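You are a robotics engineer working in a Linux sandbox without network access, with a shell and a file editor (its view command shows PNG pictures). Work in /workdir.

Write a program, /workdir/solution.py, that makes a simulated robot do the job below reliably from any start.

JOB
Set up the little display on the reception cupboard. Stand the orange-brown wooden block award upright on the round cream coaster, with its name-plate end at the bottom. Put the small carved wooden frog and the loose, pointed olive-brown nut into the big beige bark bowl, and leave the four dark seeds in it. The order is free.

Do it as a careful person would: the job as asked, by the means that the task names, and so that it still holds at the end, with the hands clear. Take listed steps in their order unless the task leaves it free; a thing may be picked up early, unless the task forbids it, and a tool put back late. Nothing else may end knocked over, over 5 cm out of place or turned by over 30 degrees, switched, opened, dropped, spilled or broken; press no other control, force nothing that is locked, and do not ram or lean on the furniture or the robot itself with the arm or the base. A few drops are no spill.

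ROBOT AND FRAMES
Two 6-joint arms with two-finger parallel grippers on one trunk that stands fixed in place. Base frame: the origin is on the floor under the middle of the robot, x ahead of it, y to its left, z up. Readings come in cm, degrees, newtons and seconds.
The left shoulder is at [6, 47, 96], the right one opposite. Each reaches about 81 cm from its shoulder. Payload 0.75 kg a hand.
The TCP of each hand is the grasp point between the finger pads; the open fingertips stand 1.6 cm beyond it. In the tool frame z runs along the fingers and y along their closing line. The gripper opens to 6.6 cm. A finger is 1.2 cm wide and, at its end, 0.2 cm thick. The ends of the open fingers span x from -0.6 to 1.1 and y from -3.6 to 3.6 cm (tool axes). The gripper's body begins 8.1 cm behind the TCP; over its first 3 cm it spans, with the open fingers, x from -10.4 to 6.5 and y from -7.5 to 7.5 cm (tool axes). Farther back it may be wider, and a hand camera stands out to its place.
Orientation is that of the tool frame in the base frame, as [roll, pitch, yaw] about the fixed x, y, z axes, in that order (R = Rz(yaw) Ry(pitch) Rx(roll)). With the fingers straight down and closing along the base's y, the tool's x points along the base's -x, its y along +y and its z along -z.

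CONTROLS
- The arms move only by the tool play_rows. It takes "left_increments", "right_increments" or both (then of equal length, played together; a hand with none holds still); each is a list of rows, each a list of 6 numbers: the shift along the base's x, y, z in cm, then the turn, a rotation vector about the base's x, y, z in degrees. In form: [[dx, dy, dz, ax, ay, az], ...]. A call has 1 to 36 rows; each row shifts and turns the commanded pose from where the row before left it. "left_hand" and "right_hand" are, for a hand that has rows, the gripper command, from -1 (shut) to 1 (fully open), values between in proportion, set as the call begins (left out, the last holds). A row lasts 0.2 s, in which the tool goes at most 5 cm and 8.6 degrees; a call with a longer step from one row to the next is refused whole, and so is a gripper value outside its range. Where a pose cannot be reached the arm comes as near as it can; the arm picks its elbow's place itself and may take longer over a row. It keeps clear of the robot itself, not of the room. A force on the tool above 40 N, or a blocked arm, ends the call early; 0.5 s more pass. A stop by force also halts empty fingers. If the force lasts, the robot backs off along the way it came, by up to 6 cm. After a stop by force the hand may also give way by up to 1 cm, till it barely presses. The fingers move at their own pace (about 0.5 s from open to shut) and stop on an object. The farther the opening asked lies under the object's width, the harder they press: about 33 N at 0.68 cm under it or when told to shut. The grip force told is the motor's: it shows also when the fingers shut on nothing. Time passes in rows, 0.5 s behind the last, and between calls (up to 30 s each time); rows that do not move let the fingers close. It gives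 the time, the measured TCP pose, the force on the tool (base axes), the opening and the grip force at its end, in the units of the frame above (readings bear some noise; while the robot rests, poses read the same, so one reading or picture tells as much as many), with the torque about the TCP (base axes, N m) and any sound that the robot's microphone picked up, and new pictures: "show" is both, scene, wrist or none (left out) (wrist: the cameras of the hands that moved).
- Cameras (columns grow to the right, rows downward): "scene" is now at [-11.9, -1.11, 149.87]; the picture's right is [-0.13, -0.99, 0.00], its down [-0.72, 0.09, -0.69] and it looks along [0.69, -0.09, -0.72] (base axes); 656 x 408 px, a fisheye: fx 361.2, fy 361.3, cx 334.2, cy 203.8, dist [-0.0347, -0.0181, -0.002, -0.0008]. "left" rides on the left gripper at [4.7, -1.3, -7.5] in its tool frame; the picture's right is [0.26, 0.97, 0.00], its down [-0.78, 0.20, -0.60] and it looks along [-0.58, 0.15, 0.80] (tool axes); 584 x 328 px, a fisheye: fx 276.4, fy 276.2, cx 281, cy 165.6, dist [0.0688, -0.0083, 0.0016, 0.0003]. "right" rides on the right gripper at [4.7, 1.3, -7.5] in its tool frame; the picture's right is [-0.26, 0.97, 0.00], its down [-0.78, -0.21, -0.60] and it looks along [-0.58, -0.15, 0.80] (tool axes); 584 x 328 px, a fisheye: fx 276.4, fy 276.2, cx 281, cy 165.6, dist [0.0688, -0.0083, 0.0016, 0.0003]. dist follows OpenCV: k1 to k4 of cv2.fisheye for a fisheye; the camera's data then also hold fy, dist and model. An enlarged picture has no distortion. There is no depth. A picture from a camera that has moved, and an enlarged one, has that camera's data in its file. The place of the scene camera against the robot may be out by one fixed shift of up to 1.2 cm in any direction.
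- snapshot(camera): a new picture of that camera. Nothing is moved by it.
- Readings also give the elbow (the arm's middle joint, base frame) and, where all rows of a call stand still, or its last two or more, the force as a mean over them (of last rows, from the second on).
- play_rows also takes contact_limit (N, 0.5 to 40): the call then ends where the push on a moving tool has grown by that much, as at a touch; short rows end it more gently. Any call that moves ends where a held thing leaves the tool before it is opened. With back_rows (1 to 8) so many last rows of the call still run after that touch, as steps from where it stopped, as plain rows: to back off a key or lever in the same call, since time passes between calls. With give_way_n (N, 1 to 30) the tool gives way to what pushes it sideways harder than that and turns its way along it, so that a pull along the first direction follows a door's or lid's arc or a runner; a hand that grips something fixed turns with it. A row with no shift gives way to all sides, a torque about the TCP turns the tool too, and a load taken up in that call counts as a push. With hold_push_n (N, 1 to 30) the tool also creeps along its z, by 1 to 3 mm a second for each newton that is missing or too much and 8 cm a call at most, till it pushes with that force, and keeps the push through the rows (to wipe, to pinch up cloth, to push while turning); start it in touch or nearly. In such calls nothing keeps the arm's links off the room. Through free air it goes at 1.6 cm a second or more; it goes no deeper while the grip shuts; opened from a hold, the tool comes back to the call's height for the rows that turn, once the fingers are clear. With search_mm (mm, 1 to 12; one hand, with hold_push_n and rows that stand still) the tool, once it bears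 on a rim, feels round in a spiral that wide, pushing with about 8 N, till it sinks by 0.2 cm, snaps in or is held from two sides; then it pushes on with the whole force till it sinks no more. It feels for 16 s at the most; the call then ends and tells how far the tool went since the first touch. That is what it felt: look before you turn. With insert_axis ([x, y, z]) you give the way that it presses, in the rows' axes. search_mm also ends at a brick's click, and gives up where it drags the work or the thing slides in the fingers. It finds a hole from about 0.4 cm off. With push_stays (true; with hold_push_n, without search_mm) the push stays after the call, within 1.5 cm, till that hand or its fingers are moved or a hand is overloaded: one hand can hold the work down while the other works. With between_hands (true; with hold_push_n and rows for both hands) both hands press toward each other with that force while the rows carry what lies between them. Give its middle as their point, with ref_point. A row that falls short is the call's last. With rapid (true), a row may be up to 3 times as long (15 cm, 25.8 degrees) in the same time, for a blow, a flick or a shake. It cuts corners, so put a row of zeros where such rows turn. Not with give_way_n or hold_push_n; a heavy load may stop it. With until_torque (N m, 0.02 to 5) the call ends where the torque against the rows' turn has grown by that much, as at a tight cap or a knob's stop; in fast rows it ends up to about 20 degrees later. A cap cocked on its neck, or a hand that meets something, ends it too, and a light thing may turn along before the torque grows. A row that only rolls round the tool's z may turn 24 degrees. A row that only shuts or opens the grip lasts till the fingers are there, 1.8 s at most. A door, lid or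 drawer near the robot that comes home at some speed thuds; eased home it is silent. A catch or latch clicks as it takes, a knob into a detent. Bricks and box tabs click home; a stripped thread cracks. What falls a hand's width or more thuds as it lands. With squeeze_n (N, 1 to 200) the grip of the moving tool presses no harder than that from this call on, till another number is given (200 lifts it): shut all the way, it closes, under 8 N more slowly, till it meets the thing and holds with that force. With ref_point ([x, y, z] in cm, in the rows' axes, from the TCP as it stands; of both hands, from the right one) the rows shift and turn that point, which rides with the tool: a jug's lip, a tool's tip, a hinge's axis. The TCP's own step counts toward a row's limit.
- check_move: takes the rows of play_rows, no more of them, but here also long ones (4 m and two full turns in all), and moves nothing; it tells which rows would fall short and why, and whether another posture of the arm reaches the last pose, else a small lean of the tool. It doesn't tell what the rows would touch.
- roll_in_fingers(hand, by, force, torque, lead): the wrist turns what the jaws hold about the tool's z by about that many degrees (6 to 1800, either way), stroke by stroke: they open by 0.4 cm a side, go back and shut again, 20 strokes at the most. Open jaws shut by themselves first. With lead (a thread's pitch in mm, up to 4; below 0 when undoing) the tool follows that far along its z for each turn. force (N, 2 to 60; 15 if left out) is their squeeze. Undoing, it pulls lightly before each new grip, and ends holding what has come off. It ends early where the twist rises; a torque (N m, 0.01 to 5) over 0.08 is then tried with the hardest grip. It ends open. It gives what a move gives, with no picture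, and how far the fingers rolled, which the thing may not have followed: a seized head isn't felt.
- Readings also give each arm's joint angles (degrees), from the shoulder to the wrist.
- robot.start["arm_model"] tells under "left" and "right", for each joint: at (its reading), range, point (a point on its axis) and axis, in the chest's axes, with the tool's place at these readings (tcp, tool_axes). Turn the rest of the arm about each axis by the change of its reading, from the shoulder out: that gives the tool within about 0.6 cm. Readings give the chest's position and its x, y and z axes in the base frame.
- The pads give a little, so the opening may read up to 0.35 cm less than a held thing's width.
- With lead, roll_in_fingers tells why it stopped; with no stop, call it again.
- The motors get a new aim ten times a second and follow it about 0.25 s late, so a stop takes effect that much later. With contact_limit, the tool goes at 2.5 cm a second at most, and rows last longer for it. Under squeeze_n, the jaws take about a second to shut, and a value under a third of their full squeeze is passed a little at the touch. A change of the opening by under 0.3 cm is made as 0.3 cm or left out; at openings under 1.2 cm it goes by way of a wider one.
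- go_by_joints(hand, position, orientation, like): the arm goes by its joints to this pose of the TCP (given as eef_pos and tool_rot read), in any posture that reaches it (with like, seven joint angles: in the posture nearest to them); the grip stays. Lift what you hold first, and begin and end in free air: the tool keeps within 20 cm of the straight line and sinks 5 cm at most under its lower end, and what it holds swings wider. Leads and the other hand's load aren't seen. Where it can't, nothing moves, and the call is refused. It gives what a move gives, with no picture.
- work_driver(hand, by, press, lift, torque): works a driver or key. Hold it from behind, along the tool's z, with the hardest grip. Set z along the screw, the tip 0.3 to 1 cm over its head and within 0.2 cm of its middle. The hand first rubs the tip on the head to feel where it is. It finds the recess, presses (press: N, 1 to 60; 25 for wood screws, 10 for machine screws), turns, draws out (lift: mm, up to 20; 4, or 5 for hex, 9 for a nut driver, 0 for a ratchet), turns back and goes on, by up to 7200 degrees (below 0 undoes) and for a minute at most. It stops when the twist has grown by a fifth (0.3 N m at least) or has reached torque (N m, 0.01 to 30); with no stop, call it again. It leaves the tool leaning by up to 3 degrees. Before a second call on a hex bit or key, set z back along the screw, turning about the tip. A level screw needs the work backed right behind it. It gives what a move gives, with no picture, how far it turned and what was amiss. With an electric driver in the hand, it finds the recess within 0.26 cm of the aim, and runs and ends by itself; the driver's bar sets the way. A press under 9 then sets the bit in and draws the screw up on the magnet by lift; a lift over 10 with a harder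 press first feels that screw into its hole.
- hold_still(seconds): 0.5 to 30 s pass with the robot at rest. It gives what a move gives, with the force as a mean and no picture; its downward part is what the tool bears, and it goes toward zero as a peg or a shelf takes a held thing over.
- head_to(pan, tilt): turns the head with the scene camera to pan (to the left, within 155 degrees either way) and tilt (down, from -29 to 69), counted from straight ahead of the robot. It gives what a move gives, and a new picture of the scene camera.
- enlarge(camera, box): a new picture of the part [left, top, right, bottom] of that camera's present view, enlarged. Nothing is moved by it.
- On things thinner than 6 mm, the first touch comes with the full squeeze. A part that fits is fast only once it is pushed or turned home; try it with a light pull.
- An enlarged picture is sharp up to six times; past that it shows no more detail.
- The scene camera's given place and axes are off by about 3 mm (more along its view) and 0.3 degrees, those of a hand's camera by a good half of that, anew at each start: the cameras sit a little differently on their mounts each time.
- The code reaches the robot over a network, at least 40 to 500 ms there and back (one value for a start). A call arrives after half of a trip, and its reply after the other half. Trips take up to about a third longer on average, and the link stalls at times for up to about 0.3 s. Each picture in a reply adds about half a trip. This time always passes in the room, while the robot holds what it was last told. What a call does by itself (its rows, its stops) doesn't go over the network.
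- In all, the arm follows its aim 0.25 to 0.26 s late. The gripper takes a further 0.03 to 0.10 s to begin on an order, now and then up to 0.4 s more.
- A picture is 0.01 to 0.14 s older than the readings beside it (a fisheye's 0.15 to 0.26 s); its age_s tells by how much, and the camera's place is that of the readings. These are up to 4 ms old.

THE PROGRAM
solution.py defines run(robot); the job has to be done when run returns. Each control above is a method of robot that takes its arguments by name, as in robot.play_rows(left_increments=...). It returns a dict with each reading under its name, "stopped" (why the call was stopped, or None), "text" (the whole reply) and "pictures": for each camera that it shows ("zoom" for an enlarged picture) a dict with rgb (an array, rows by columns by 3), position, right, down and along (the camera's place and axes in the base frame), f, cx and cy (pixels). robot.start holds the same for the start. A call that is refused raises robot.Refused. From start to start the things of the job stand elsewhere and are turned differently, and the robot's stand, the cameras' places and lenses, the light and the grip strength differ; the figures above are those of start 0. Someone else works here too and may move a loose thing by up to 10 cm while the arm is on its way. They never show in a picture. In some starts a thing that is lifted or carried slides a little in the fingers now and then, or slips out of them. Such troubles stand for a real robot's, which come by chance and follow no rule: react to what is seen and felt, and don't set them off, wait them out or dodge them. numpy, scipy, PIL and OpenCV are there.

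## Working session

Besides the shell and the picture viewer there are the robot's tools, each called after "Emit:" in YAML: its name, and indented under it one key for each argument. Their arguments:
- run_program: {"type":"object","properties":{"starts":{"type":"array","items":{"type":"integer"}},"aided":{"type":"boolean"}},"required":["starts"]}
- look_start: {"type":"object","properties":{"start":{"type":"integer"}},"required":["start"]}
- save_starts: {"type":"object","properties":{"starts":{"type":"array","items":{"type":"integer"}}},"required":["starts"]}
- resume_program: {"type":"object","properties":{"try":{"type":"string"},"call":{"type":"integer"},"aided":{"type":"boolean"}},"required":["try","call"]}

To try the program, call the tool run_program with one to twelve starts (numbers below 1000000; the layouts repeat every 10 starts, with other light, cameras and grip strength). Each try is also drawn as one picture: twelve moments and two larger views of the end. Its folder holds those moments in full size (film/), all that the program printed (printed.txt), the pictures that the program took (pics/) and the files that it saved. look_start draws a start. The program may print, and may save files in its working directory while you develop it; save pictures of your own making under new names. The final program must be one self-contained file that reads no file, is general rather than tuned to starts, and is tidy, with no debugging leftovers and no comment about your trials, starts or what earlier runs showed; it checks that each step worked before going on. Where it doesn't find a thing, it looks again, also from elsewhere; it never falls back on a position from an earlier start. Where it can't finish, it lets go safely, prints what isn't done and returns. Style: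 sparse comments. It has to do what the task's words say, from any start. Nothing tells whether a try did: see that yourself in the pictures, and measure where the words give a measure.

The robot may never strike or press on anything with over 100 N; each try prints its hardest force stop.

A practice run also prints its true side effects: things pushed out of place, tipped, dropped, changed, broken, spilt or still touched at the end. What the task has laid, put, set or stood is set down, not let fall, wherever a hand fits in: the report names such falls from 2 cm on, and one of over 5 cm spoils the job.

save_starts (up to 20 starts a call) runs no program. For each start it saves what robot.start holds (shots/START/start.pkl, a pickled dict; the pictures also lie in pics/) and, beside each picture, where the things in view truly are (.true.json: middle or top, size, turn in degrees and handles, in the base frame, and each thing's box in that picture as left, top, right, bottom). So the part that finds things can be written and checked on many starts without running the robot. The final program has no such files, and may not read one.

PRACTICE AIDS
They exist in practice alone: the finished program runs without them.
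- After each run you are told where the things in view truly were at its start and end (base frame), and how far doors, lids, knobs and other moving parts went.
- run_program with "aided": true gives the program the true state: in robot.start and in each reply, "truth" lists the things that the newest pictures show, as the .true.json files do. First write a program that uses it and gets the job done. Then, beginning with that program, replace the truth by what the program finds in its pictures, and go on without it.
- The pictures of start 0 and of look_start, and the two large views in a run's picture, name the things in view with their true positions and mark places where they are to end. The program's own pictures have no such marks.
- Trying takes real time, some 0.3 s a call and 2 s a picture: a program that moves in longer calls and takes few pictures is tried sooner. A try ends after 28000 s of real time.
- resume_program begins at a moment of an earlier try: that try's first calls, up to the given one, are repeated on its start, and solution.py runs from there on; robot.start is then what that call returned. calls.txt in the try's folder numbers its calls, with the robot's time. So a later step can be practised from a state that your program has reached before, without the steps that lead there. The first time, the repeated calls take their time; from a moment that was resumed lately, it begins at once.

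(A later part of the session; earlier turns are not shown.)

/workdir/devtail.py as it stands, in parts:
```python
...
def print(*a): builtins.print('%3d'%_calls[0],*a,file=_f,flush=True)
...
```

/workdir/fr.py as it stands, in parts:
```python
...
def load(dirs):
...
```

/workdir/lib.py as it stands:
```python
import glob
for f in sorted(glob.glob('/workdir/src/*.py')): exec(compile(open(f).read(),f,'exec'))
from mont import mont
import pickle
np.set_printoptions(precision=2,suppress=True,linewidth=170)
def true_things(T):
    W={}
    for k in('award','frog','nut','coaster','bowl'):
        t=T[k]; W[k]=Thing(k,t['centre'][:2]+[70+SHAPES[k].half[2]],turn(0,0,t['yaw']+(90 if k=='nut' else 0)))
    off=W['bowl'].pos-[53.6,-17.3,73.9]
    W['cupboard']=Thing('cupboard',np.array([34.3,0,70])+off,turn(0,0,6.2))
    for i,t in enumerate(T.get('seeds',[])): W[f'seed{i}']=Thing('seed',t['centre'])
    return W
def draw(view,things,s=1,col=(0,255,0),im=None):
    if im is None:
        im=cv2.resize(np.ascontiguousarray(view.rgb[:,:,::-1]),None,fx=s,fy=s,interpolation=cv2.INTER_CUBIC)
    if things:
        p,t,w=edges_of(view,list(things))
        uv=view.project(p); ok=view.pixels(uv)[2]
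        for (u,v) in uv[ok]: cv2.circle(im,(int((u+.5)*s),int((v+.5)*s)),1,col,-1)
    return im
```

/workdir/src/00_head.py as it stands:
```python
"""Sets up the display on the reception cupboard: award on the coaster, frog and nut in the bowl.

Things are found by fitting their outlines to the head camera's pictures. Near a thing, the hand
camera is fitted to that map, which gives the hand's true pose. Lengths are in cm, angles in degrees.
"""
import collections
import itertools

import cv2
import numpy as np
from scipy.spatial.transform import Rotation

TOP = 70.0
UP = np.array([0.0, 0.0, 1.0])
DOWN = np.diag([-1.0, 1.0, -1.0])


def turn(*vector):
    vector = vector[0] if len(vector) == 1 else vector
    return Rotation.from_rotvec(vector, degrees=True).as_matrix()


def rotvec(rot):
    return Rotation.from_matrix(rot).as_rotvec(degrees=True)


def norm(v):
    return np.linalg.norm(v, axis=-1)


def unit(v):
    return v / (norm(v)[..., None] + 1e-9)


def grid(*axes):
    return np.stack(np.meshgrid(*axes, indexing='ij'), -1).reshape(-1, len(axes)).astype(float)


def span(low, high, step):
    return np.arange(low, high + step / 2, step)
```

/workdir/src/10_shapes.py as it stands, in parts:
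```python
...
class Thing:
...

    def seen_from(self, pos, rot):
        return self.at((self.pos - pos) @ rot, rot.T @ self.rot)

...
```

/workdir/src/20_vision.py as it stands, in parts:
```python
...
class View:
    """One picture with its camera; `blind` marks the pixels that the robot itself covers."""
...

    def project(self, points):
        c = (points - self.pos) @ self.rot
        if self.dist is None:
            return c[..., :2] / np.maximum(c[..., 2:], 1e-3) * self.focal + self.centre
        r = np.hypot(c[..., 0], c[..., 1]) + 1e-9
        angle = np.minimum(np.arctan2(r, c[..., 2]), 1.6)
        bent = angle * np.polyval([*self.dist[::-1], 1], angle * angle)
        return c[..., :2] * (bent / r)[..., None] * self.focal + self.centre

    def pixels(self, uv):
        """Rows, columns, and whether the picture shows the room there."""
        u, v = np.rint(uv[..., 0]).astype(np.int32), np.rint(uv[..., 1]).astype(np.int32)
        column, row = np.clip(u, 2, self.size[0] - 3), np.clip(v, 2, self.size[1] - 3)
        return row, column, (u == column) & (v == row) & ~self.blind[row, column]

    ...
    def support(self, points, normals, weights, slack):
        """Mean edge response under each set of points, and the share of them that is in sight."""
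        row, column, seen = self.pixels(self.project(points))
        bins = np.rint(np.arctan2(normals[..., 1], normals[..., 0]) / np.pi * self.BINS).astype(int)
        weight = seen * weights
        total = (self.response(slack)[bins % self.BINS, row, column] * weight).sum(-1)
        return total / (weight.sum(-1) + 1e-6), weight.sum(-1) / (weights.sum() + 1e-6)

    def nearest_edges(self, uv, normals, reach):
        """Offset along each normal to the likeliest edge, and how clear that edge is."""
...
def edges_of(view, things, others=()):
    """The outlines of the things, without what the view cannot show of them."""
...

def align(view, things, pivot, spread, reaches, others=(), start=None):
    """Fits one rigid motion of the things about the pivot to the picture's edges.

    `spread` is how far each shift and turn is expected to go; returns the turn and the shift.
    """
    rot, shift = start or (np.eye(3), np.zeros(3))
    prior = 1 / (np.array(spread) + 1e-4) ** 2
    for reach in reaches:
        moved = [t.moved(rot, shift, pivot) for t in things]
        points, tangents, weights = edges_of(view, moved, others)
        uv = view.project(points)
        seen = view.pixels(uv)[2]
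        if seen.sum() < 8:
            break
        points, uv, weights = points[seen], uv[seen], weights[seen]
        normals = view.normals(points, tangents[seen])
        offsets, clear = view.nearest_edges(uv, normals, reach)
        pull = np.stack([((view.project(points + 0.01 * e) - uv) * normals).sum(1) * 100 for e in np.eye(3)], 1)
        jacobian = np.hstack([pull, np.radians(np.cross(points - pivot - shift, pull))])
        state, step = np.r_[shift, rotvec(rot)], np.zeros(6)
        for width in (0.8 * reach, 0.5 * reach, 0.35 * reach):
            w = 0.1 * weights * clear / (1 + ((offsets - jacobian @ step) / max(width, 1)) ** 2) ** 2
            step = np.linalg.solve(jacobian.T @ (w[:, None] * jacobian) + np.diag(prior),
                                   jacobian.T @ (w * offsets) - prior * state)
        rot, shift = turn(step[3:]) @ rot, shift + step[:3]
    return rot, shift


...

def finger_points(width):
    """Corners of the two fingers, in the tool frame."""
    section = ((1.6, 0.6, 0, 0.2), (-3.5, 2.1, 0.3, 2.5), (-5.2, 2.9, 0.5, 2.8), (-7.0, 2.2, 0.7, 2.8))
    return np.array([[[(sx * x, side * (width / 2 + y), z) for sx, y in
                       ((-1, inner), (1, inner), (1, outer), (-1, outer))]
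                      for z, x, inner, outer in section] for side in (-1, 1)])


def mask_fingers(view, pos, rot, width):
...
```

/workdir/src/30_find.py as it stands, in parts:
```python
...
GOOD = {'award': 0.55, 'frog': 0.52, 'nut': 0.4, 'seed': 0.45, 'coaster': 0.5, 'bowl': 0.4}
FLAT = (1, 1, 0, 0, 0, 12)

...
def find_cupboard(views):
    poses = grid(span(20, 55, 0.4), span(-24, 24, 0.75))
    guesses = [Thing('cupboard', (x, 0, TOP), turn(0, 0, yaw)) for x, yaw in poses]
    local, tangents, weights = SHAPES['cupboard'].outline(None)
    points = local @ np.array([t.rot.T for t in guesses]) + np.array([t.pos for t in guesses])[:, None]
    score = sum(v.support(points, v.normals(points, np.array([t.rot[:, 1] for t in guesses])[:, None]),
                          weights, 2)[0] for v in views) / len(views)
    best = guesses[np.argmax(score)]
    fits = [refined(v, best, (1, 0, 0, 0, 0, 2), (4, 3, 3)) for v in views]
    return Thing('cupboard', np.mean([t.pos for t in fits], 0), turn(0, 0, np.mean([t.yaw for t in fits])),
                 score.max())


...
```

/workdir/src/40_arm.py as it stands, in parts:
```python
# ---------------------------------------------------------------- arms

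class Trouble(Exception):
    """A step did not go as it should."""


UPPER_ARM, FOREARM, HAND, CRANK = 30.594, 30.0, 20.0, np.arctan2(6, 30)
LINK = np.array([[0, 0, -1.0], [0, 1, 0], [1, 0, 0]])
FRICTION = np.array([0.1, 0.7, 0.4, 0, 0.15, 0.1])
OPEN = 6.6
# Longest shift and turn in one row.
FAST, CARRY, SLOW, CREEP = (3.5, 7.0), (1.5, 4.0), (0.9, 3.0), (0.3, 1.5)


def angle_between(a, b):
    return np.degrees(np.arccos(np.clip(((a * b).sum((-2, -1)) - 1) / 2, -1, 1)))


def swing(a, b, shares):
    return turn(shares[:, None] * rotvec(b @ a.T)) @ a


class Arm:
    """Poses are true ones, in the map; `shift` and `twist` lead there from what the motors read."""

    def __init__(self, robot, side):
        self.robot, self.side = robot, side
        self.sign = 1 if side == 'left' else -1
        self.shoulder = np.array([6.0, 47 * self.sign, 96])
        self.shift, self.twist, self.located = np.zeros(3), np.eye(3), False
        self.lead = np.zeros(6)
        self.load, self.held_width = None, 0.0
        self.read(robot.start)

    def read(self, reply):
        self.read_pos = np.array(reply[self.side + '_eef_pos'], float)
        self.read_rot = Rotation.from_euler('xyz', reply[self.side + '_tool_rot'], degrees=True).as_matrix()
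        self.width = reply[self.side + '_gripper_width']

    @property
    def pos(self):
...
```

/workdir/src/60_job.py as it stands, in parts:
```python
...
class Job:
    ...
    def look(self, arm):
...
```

```bash
cd /workdir && cp -r src tmp/src_v1 && python3 - <<'E'
import re
def sub(f,a,b,n=1):
    s=open(f).read(); assert a in s,(f,a); open(f,'w').write(s.replace(a,b,n))
def between(f,a,b,new):
    s=open(f).read(); i=s.index(a); j=s.index(b,i) if b else len(s); open(f,'w').write(s[:i]+new+s[j:])

sub('src/00_head.py','''def span(low''','''def spreads(*values):
    return np.diag(np.square(values) + 1e-8)


def span(low''')
sub('src/10_shapes.py','''    def seen_from(''','''    def nudged(self, motion, pivot):
        return self.moved(turn(motion[3:]), motion[:3], pivot)

    def seen_from(''')

between('src/20_vision.py','def align(','def finger_points','''def align(view, things, pivot, doubt, reaches, others=(), motion=np.zeros(6)):
    """Fits one rigid motion of the things (shift, turn about the pivot) to the picture's edges.

    `doubt` is the covariance expected of the motion; returns the motion and the edges' information matrix.
    """
    prior, known = np.linalg.inv(doubt), np.zeros((6, 6))
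    for reach in reaches:
        points, tangents, weights = edges_of(view, [t.nudged(motion, pivot) for t in things], others)
        uv = view.project(points)
        seen = view.pixels(uv)[2]
        if seen.sum() < 8:
            break
        points, uv, weights = points[seen], uv[seen], weights[seen]
        normals = view.normals(points, tangents[seen])
        offsets, clear = view.nearest_edges(uv, normals, reach)
        pull = np.stack([((view.project(points + 0.01 * e) - uv) * normals).sum(1) * 100 for e in np.eye(3)], 1)
        jacobian = np.hstack([pull, np.radians(np.cross(points - pivot - motion[:3], pull))])
        step = np.zeros(6)
        for width in (0.8 * reach, 0.5 * reach, 0.35 * reach):
            w = 0.1 * weights * clear / (1 + ((offsets - jacobian @ step) / max(width, 1)) ** 2) ** 2
            known = jacobian.T @ (w[:, None] * jacobian)
            step = np.linalg.solve(known + prior, jacobian.T @ (w * offsets) - prior @ motion)
        motion = np.r_[motion[:3] + step[:3], rotvec(turn(step[3:]) @ turn(motion[3:]))]
    return motion, known


def backing(view, things, others=(), slack=2):
    points, tangents, weights = edges_of(view, things, others)
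    return view.support(points, view.normals(points, tangents), weights, slack)[0]


Fit = collections.namedtuple('Fit', 'score motion known')
DRAWS = np.random.default_rng(0).normal(size=(6, 1500, 6)) * np.linspace(0.5, 1.7, 6)[:, None, None]


def register(view, things, pivot, doubt, slack=2):
    """Searches among the likely motions for the one that lays the things onto the picture."""
    points, tangents, weights = edges_of(view, things)
    seen = np.flatnonzero(view.pixels(view.project(points))[2])
    if len(seen) < 12:
        return Fit(0.0, np.zeros(6), np.zeros((6, 6)))
    seen = seen[::1 + len(seen) // 130]
    normals = view.normals(points[seen], tangents[seen])
    root, fits = np.linalg.cholesky(doubt), []
    reaches = [round(slack * k) for k in (5, 4, 3, 2.5, 2, 1.5, 1.5)]
    for draws in DRAWS:
        motions = draws @ root.T
        moved = (points[seen] - pivot) @ turn(motions[:, 3:]).swapaxes(1, 2) + pivot + motions[:, None, :3]
        score, share = view.support(moved, normals, weights[seen], 2.5 * slack)
        best = np.argmax(score * np.minimum(share / 0.75, 1) - 0.004 * norm(draws) ** 2)
        motion, known = align(view, things, pivot, doubt, reaches, motion=motions[best])
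        score = backing(view, [t.nudged(motion, pivot) for t in things], slack=slack)
        fits.append(Fit(score - 0.005 * norm(np.linalg.solve(root, motion)) ** 2, motion, known))
    return max(fits, key=lambda fit: fit.score)


def refined(view, thing, doubt, reaches, others=()):
    return thing.nudged(align(view, [thing], thing.pos, doubt, reaches, others)[0], thing.pos)


''')
sub('src/30_find.py','FLAT = (1, 1, 0, 0, 0, 12)','FLAT = spreads(1, 1, 0, 0, 0, 12)')
sub('src/30_find.py','refined(v, best, (1, 0, 0, 0, 0, 2), (4, 3, 3))','refined(v, best, spreads(1, 0, 0, 0, 0, 2), (4, 3, 3))')

open('src/40_arm.py','w').write('''# ---------------------------------------------------------------- arms

class Trouble(Exception):
    """A step did not go as it should."""


UPPER_ARM, FOREARM, HAND, CRANK = 30.594, 30.0, 20.0, np.arctan2(6, 30)
LINK = np.array([[0, 0, -1.0], [0, 1, 0], [1, 0, 0]])
FRICTION = np.array([0.15, 1.1, 0.35, 0.05, 0.15, 0.1])
OPEN = 6.6
# Longest shift and turn in one row.
FAST, CARRY, SLOW, CREEP = (3.5, 7.0), (1.5, 4.0), (0.9, 3.0), (0.3, 1.5)
# Errors of the six joints and of the map's place: the part that lasts, and the part that differs from look to look.
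LASTING = spreads(1.2, 0.6, 0.8, 4.0, 2.0, 2.0, 0.6, 0.6, 0.3)
PASSING = spreads(0.2, 0.1, 0.2, 0.7, 0.7, 0.7, 0.25, 0.25, 0.12)


def angle_between(a, b):
    return np.degrees(np.arccos(np.clip(((a * b).sum((-2, -1)) - 1) / 2, -1, 1)))


def swing(a, b, shares):
    return turn(shares[:, None] * rotvec(b @ a.T)) @ a


def forward(joints):
    """The tool's pose, from the shoulder."""
    pan, lift, elbow = np.radians(joints[..., :3]).T
    upper = Rotation.from_euler('ZY', np.stack([pan, lift + CRANK], -1))
    forearm = Rotation.from_euler('ZY', np.stack([pan, lift + elbow - np.pi / 2], -1))
    rot = (forearm * Rotation.from_euler('XYX', joints[..., 3:], degrees=True)).as_matrix() @ LINK.T
    return upper.apply([0, 0, UPPER_ARM]) + forearm.apply([FOREARM, 0, 0]) + HAND * rot[..., 2], rot


def inverse(pos, rot):
    x, y, z = np.moveaxis(pos - HAND * rot[..., 2], -1, 0)
    far = np.minimum(np.sqrt(x * x + y * y + z * z), UPPER_ARM + FOREARM - 0.01)
    pan = np.arctan2(y, x)
    lift = (np.arctan2(np.hypot(x, y), z) - CRANK
            - np.arccos((UPPER_ARM ** 2 + far ** 2 - FOREARM ** 2) / (2 * UPPER_ARM * far)))
    elbow = CRANK + np.arccos((far ** 2 - UPPER_ARM ** 2 - FOREARM ** 2) / (2 * UPPER_ARM * FOREARM))
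    forearm = Rotation.from_euler('ZY', np.stack([pan, lift + elbow - np.pi / 2], -1)).as_matrix()
    m = forearm.swapaxes(-1, -2) @ rot @ LINK
    return np.degrees(np.stack([pan, lift, elbow, np.arctan2(m[..., 1, 0], -m[..., 2, 0]),
                                np.arccos(np.clip(m[..., 0, 0], -1, 1)),
                                np.arctan2(m[..., 0, 1], m[..., 0, 2])], -1))


class Arm:
    """Poses are true ones, in the map; `errors` leads there from what the motors read."""

    def __init__(self, robot, side):
        self.robot, self.side = robot, side
        self.sign = 1 if side == 'left' else -1
        self.shoulder = np.array([6.0, 47 * self.sign, 96])
        self.errors, self.lasting, self.doubt, self.located = np.zeros(9), np.zeros(9), LASTING, False
        self.lead = np.zeros(6)
        self.load, self.held_width = None, 0.0
        self.read(robot.start)

    def read(self, reply):
        self.read_pos = np.array(reply[self.side + '_eef_pos'], float)
        self.read_rot = Rotation.from_euler('xyz', reply[self.side + '_tool_rot'], degrees=True).as_matrix()
        self.angles = inverse(self.read_pos - self.shoulder, self.read_rot)
        self.width = reply[self.side + '_gripper_width']
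        self.pos, self.rot = self.poses(self.angles)

    @property
    def held(self):
        return self.load.moved(self.rot, self.pos)

    def joints(self, pos, rot):
        return inverse(pos - self.shoulder - self.errors[6:], rot) - self.errors[:6]

    def poses(self, joints):
        pos, rot = forward(joints + self.errors[:6])
        return pos + self.shoulder + self.errors[6:], rot

    def play(self, rows, **options):
        reply = self.robot.play_rows(**{self.side + '_increments': np.round(rows, 4).tolist()}, **options)
        self.read(reply)
        if reply['stopped']:
            self.lead = np.zeros(6)
        if self.load and self.width < 0.55 * self.held_width:
            kind, self.load = self.load.kind, None
            raise Trouble(f'the {kind} slipped out of the fingers')
        if reply['stopped']:
            raise Trouble(f'the {self.side} arm was stopped: {reply["stopped"]}')

    def follow(self, pos, rot, pace):
        """Goes along the poses, leading each joint by as much as its friction holds it back."""
        pos, rot = np.vstack([self.pos, pos]), np.concatenate([[self.rot], rot])
        path = np.unwrap(self.joints(pos, rot), period=360, axis=0)
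        steps = np.max([norm(np.diff(pos, axis=0)) / pace[0], angle_between(rot[1:], rot[:-1]) / pace[1],
                        np.abs(np.diff(path, axis=0)).max(1) / pace[1]], 0)
        clock = np.r_[0, np.cumsum(steps + 1e-6)]
        count = int(clock[-1] + min(clock[-1], 2)) + 1
        speeds = np.minimum(np.minimum(np.arange(1, count + 1) / 2, np.arange(count, 0, -1) / 4), 1)
        ticks = np.r_[0, np.cumsum(speeds), speeds.sum()] * clock[-1] / speeds.sum()
        path = np.stack([np.interp(ticks, clock, joint) for joint in path.T], 1)
        aims, lead = [path[0] + self.lead], self.lead
        for before, here in itertools.pairwise(path):
            lead = np.clip(lead + 15 * (here - before), -FRICTION, FRICTION)
            aims.append(here + lead)
        pos, rot = forward(np.array(aims))
        rows = np.hstack([np.diff(pos, axis=0), rotvec(rot[1:] @ rot[:-1].swapaxes(1, 2))])
        parts = np.ceil(np.maximum(norm(rows[:, :3]) / 4.8, norm(rows[:, 3:]) / 8.4) + 1e-6).astype(int)
        rows = np.repeat(rows / parts[:, None], parts, axis=0)
        for chunk in np.array_split(rows, 1 + (len(rows) - 1) // 36):
            self.play(chunk)
        self.lead = np.clip((aims[-1] - self.angles + 180) % 360 - 180, -FRICTION, FRICTION)

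    def line(self, pos, rot, pace):
        shares = np.linspace(0, 1, 13)[1:]
        self.follow(self.pos + shares[:, None] * (pos - self.pos), swing(self.rot, rot, shares), pace)

    def rise(self, by):
        """Goes up, but along the finger pads."""
        self.line(self.pos + by * unit(UP - self.rot[:, 1] * self.rot[2, 1]), self.rot, SLOW)

    def reach(self, pos, rot, within, tries=3):
        """Goes straight to the pose and makes up what it is left short of it."""
        self.line(pos, rot, SLOW)
        for _ in range(tries):
            if not within < norm(pos - self.pos) < 1.6:
                break
            self.line(pos, rot, CREEP)
        if norm(pos - self.pos) > 1.0:
            raise Trouble(f'the {self.side} hand ended {norm(pos - self.pos):.1f} cm off its aim')

    def lower(self, most):
        """Goes down until the load is borne, which shows as the hand no longer following."""
        aim, rot, step = self.pos, self.rot, 0.6
        for _ in range(round(most / step)):
            height = self.pos[2]
            self.line(np.r_[aim[:2], height - step], rot, CREEP)
            lag = step - (height - self.pos[2])
            if lag > 0.6 * step:
                self.play([[0, 0, lag, 0, 0, 0]])
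                return
        raise Trouble(f'the {self.load.kind} found nothing to rest on')

    def grip(self, width):
        self.play(np.zeros((2, 6)), **{self.side + '_hand': float(np.clip(2 * width / OPEN - 1, -1, 1))})

    def picture(self):
        """The hand camera's view, placed by the hand's true pose, with the fingers masked."""
        view = View(self.robot.snapshot(camera=self.side)['pictures'][self.side])
        view.carry(self.read_pos, self.read_rot, self.pos, self.rot)
        mask_fingers(view, self.pos, self.rot, self.width)
        return view

    def assume(self, errors, view):
        before, self.errors = (self.pos, self.rot), errors
        self.pos, self.rot = self.poses(self.angles)
        view.carry(*before, self.pos, self.rot)

    def locate(self, view, things):
        """Corrects the hand's pose, and the view's, by how the map's things lie in the picture (a Kalman step)."""
        self.assume(self.lasting, view)
        pos, rot = self.poses(self.angles + 0.1 * np.eye(6))
        effect = np.hstack([10 * np.hstack([pos - self.pos, rotvec(rot @ self.rot.T)]).T, np.eye(6, 3)])
        doubt = self.doubt
        fit = register(view, things, self.pos, effect @ (doubt + PASSING) @ effect.T)
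        if fit.score < 0.55 and self.located:
            afresh = register(view, things, self.pos, effect @ (LASTING + PASSING) @ effect.T)
            if afresh.score > max(fit.score + 0.12, 0.55):
                doubt, fit = LASTING, afresh
        if fit.score < (0.35 if self.located else 0.45):
            return
        expected = effect @ (doubt + PASSING) @ effect.T
        gain = effect.T @ np.linalg.inv(expected)
        left = np.linalg.inv(np.linalg.inv(expected) + 0.1 * fit.known)
        self.assume(self.lasting - (doubt + PASSING) @ gain @ fit.motion, view)
        self.lasting = self.lasting - doubt @ gain @ fit.motion
        self.doubt = doubt - doubt @ gain @ (expected - left) @ gain.T @ doubt
        self.located = True


''')
sub('src/20_vision.py','''    def project(self''','''    def carry(self, pos, rot, new_pos, new_rot):
        change = new_rot @ rot.T
        self.pos, self.rot = new_pos + change @ (self.pos - pos), change @ self.rot

    def project(self''')
E
cat > jo5.py <<'E'
from lib import *
import time
for d in sorted(glob.glob('runs/011_*')):
    T,out=pickle.load(open(d+'/cal.pkl','rb')); W=true_things({**{k:v[0] for k,v in T.items()},'seeds':T.get('seed',[])}); print(d)
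    class R:
        start={'left_eef_pos':[28,48,108],'left_tool_rot':[180,0,180],'left_gripper_width':6.6}
        def snapshot(camera): return {'pictures':{'left':R.pic}}
    a=Arm(R,'left'); _r=register
    for p,r,pic in out:
        R.pic=pic; a.read({'left_eef_pos':p,'left_tool_rot':Rotation.from_matrix(r).as_euler('xyz',degrees=True),'left_gripper_width':6.6})
        v=a.picture(); a.assume(a.lasting,v); p0,r0=a.pos,a.rot; t=time.time()
        a.locate(v,list(W.values()))
        print('%.2f'%backing(v,list(W.values())),(a.pos-p0).round(1),rotvec(a.rot@r0.T).round(1),a.lasting.round(1),'%.1f'%(time.time()-t))
    print(np.sqrt(np.diag(a.doubt)))
E
python3 jo5.py | sed 's/  */ /g'
```

```text
runs/011_start16
0.74 [ 0.6 -0.1 0. ] [ 1.4 -2.9 -2.3] [-0.6 0. -0.1 3.1 -1. 0.5 -0.1 -0.1 -0. ] 0.5
0.74 [ 0.1 -0.2 -0.2] [ 0.4 -0.1 -0.2] [-0.8 0.2 0. 3.4 -1. 0.5 0. -0.2 -0.1] 0.4
0.59 [-0.1 -0.2 -0.2] [0.4 0. 0.4] [-1. 0.3 0.1 3.8 -1.1 -0.1 -0. -0.4 -0.1] 0.4
0.77 [-0.1 0. 0.1] [ 0.2 -0.1 -0. ] [-1.1 0.2 0.1 4. -1. -0.3 -0.1 -0.4 -0.1] 0.4
0.87 [0. 0. 0.] [ 0.1 0.2 -0.1] [-1. 0.2 0. 3.9 -0.9 -0.2 -0. -0.4 -0.1] 0.4
0.65 [-0.2 -0.4 0.1] [-0.3 -0.4 -0.7] [-1.3 0.2 0.1 4.3 -1.2 -0.5 -0.1 -0.4 -0. ] 0.4
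0.77 [-0.3 -0.1 0. ] [ 0.1 0.1 -0.4] [-1.4 0.2 0.3 4.4 -1.4 -0.5 -0.2 -0.4 0. ] 0.4
0.66 [0.1 0.2 0.1] [-0.1 -0.7 -0. ] [-1.2 0.2 0.3 4.4 -1.7 -0.3 -0.3 -0.4 0. ] 0.4
0.70 [-0. 0.1 0.1] [-0.1 0.2 0.3] [-1.1 0.2 0.4 4.3 -1.7 -0.3 -0.3 -0.4 0.1] 0.4
0.66 [-0.1 -0. -0.1] [-0.1 0.2 0.1] [-1.1 0.2 0.4 4.2 -1.7 -0.2 -0.3 -0.4 0.1] 0.4
0.77 [ 0. 0.1 -0. ] [-0.3 -0.1 0.2] [-1.1 0.2 0.3 4.1 -1.8 -0.2 -0.4 -0.3 0.1] 0.4
0.72 [-0.1 -0.1 -0. ] [ 0.3 -0. 0.3] [-1.1 0.1 0.5 4.4 -1.9 -0.4 -0.4 -0.4 0.1] 0.5
0.65 [ 0.1 -0.1 -0.1] [ 0.1 0.1 -0.2] [-1. 0.2 0.6 4.3 -1.9 -0.3 -0.4 -0.5 0.2] 0.4
0.74 [0. 0.1 0. ] [ 0.1 -0.2 0.2] [-1. 0.1 0.6 4.3 -2. -0.3 -0.4 -0.5 0.2] 0.4
[0.44 0.4 0.55 0.4 0.48 0.58 0.37 0.35 0.24]
runs/011_start2
0.68 [-0.8 -0.5 0.6] [-2.4 3.5 4.2] [ 0.7 -0.3 -0.2 -4.3 1.3 -1.9 0. -0. 0.1] 0.4
0.64 [0.3 0.3 0.3] [-0.6 0.5 0.5] [ 1.2 -0.4 -0.3 -5.1 1.5 -1.6 0.1 0.1 0.2] 0.5
0.63 [-0.1 0.1 0.1] [-0.2 0.1 -0.7] [ 1.2 -0.5 -0.4 -5.3 1.6 -1.1 0.1 0.2 0.2] 0.5
0.71 [0.4 0.3 0.1] [-1. 0.5 -0.2] [ 1.7 -0.5 -0.4 -6.2 1.7 -0.2 0.3 0.4 0.2] 0.4
0.75 [-0.1 -0.1 -0. ] [-0.2 0.3 -0.1] [ 1.7 -0.5 -0.4 -6.3 1.8 -0.1 0.3 0.4 0.2] 0.4
0.71 [-0.4 0. -0.1] [-0.3 0.2 0.1] [ 1.7 -0.5 -0.3 -6.2 1.4 -0.2 0.2 0.4 0.2] 0.4
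0.79 [-0.1 0. 0.1] [ 0.2 -0. -0.4] [ 1.7 -0.5 -0.2 -6.2 1.3 -0.2 0.1 0.5 0.3] 0.4
0.71 [-0.1 0.4 -0. ] [-0.1 0.1 0.1] [ 1.6 -0.6 -0.1 -6.4 1.1 -0.1 0.1 0.7 0.2] 0.4
0.63 [-0. 0. 0.1] [-0.2 0.2 0.1] [ 1.6 -0.6 -0.1 -6.5 1.1 -0.1 0.2 0.8 0.3] 0.4
0.65 [-0.1 -0.2 -0.1] [-0.4 0. 0.2] [ 1.6 -0.6 -0.1 -6.5 1. -0.2 0.1 0.8 0.2] 0.4
0.75 [0.1 0.1 0. ] [0.1 0.1 0. ] [ 1.6 -0.6 -0.2 -6.5 1.1 -0.2 0.2 0.8 0.3] 0.4
0.67 [-0.1 0.3 0. ] [ 0. 0.1 -0. ] [ 1.6 -0.5 -0.2 -6.6 1. -0.2 0.1 0.9 0.3] 0.4
0.71 [ 0.1 0.2 -0. ] [0.4 0. 0.1] [ 1.6 -0.5 -0.2 -6.6 1.1 -0.1 0.2 0.9 0.3] 0.4
0.69 [ 0. -0. -0.] [-0.2 -0. 0.2] [ 1.6 -0.5 -0.2 -6.6 1. -0.1 0.2 0.9 0.3] 0.4
[0.45 0.4 0.54 0.37 0.47 0.55 0.37 0.35 0.24]
```

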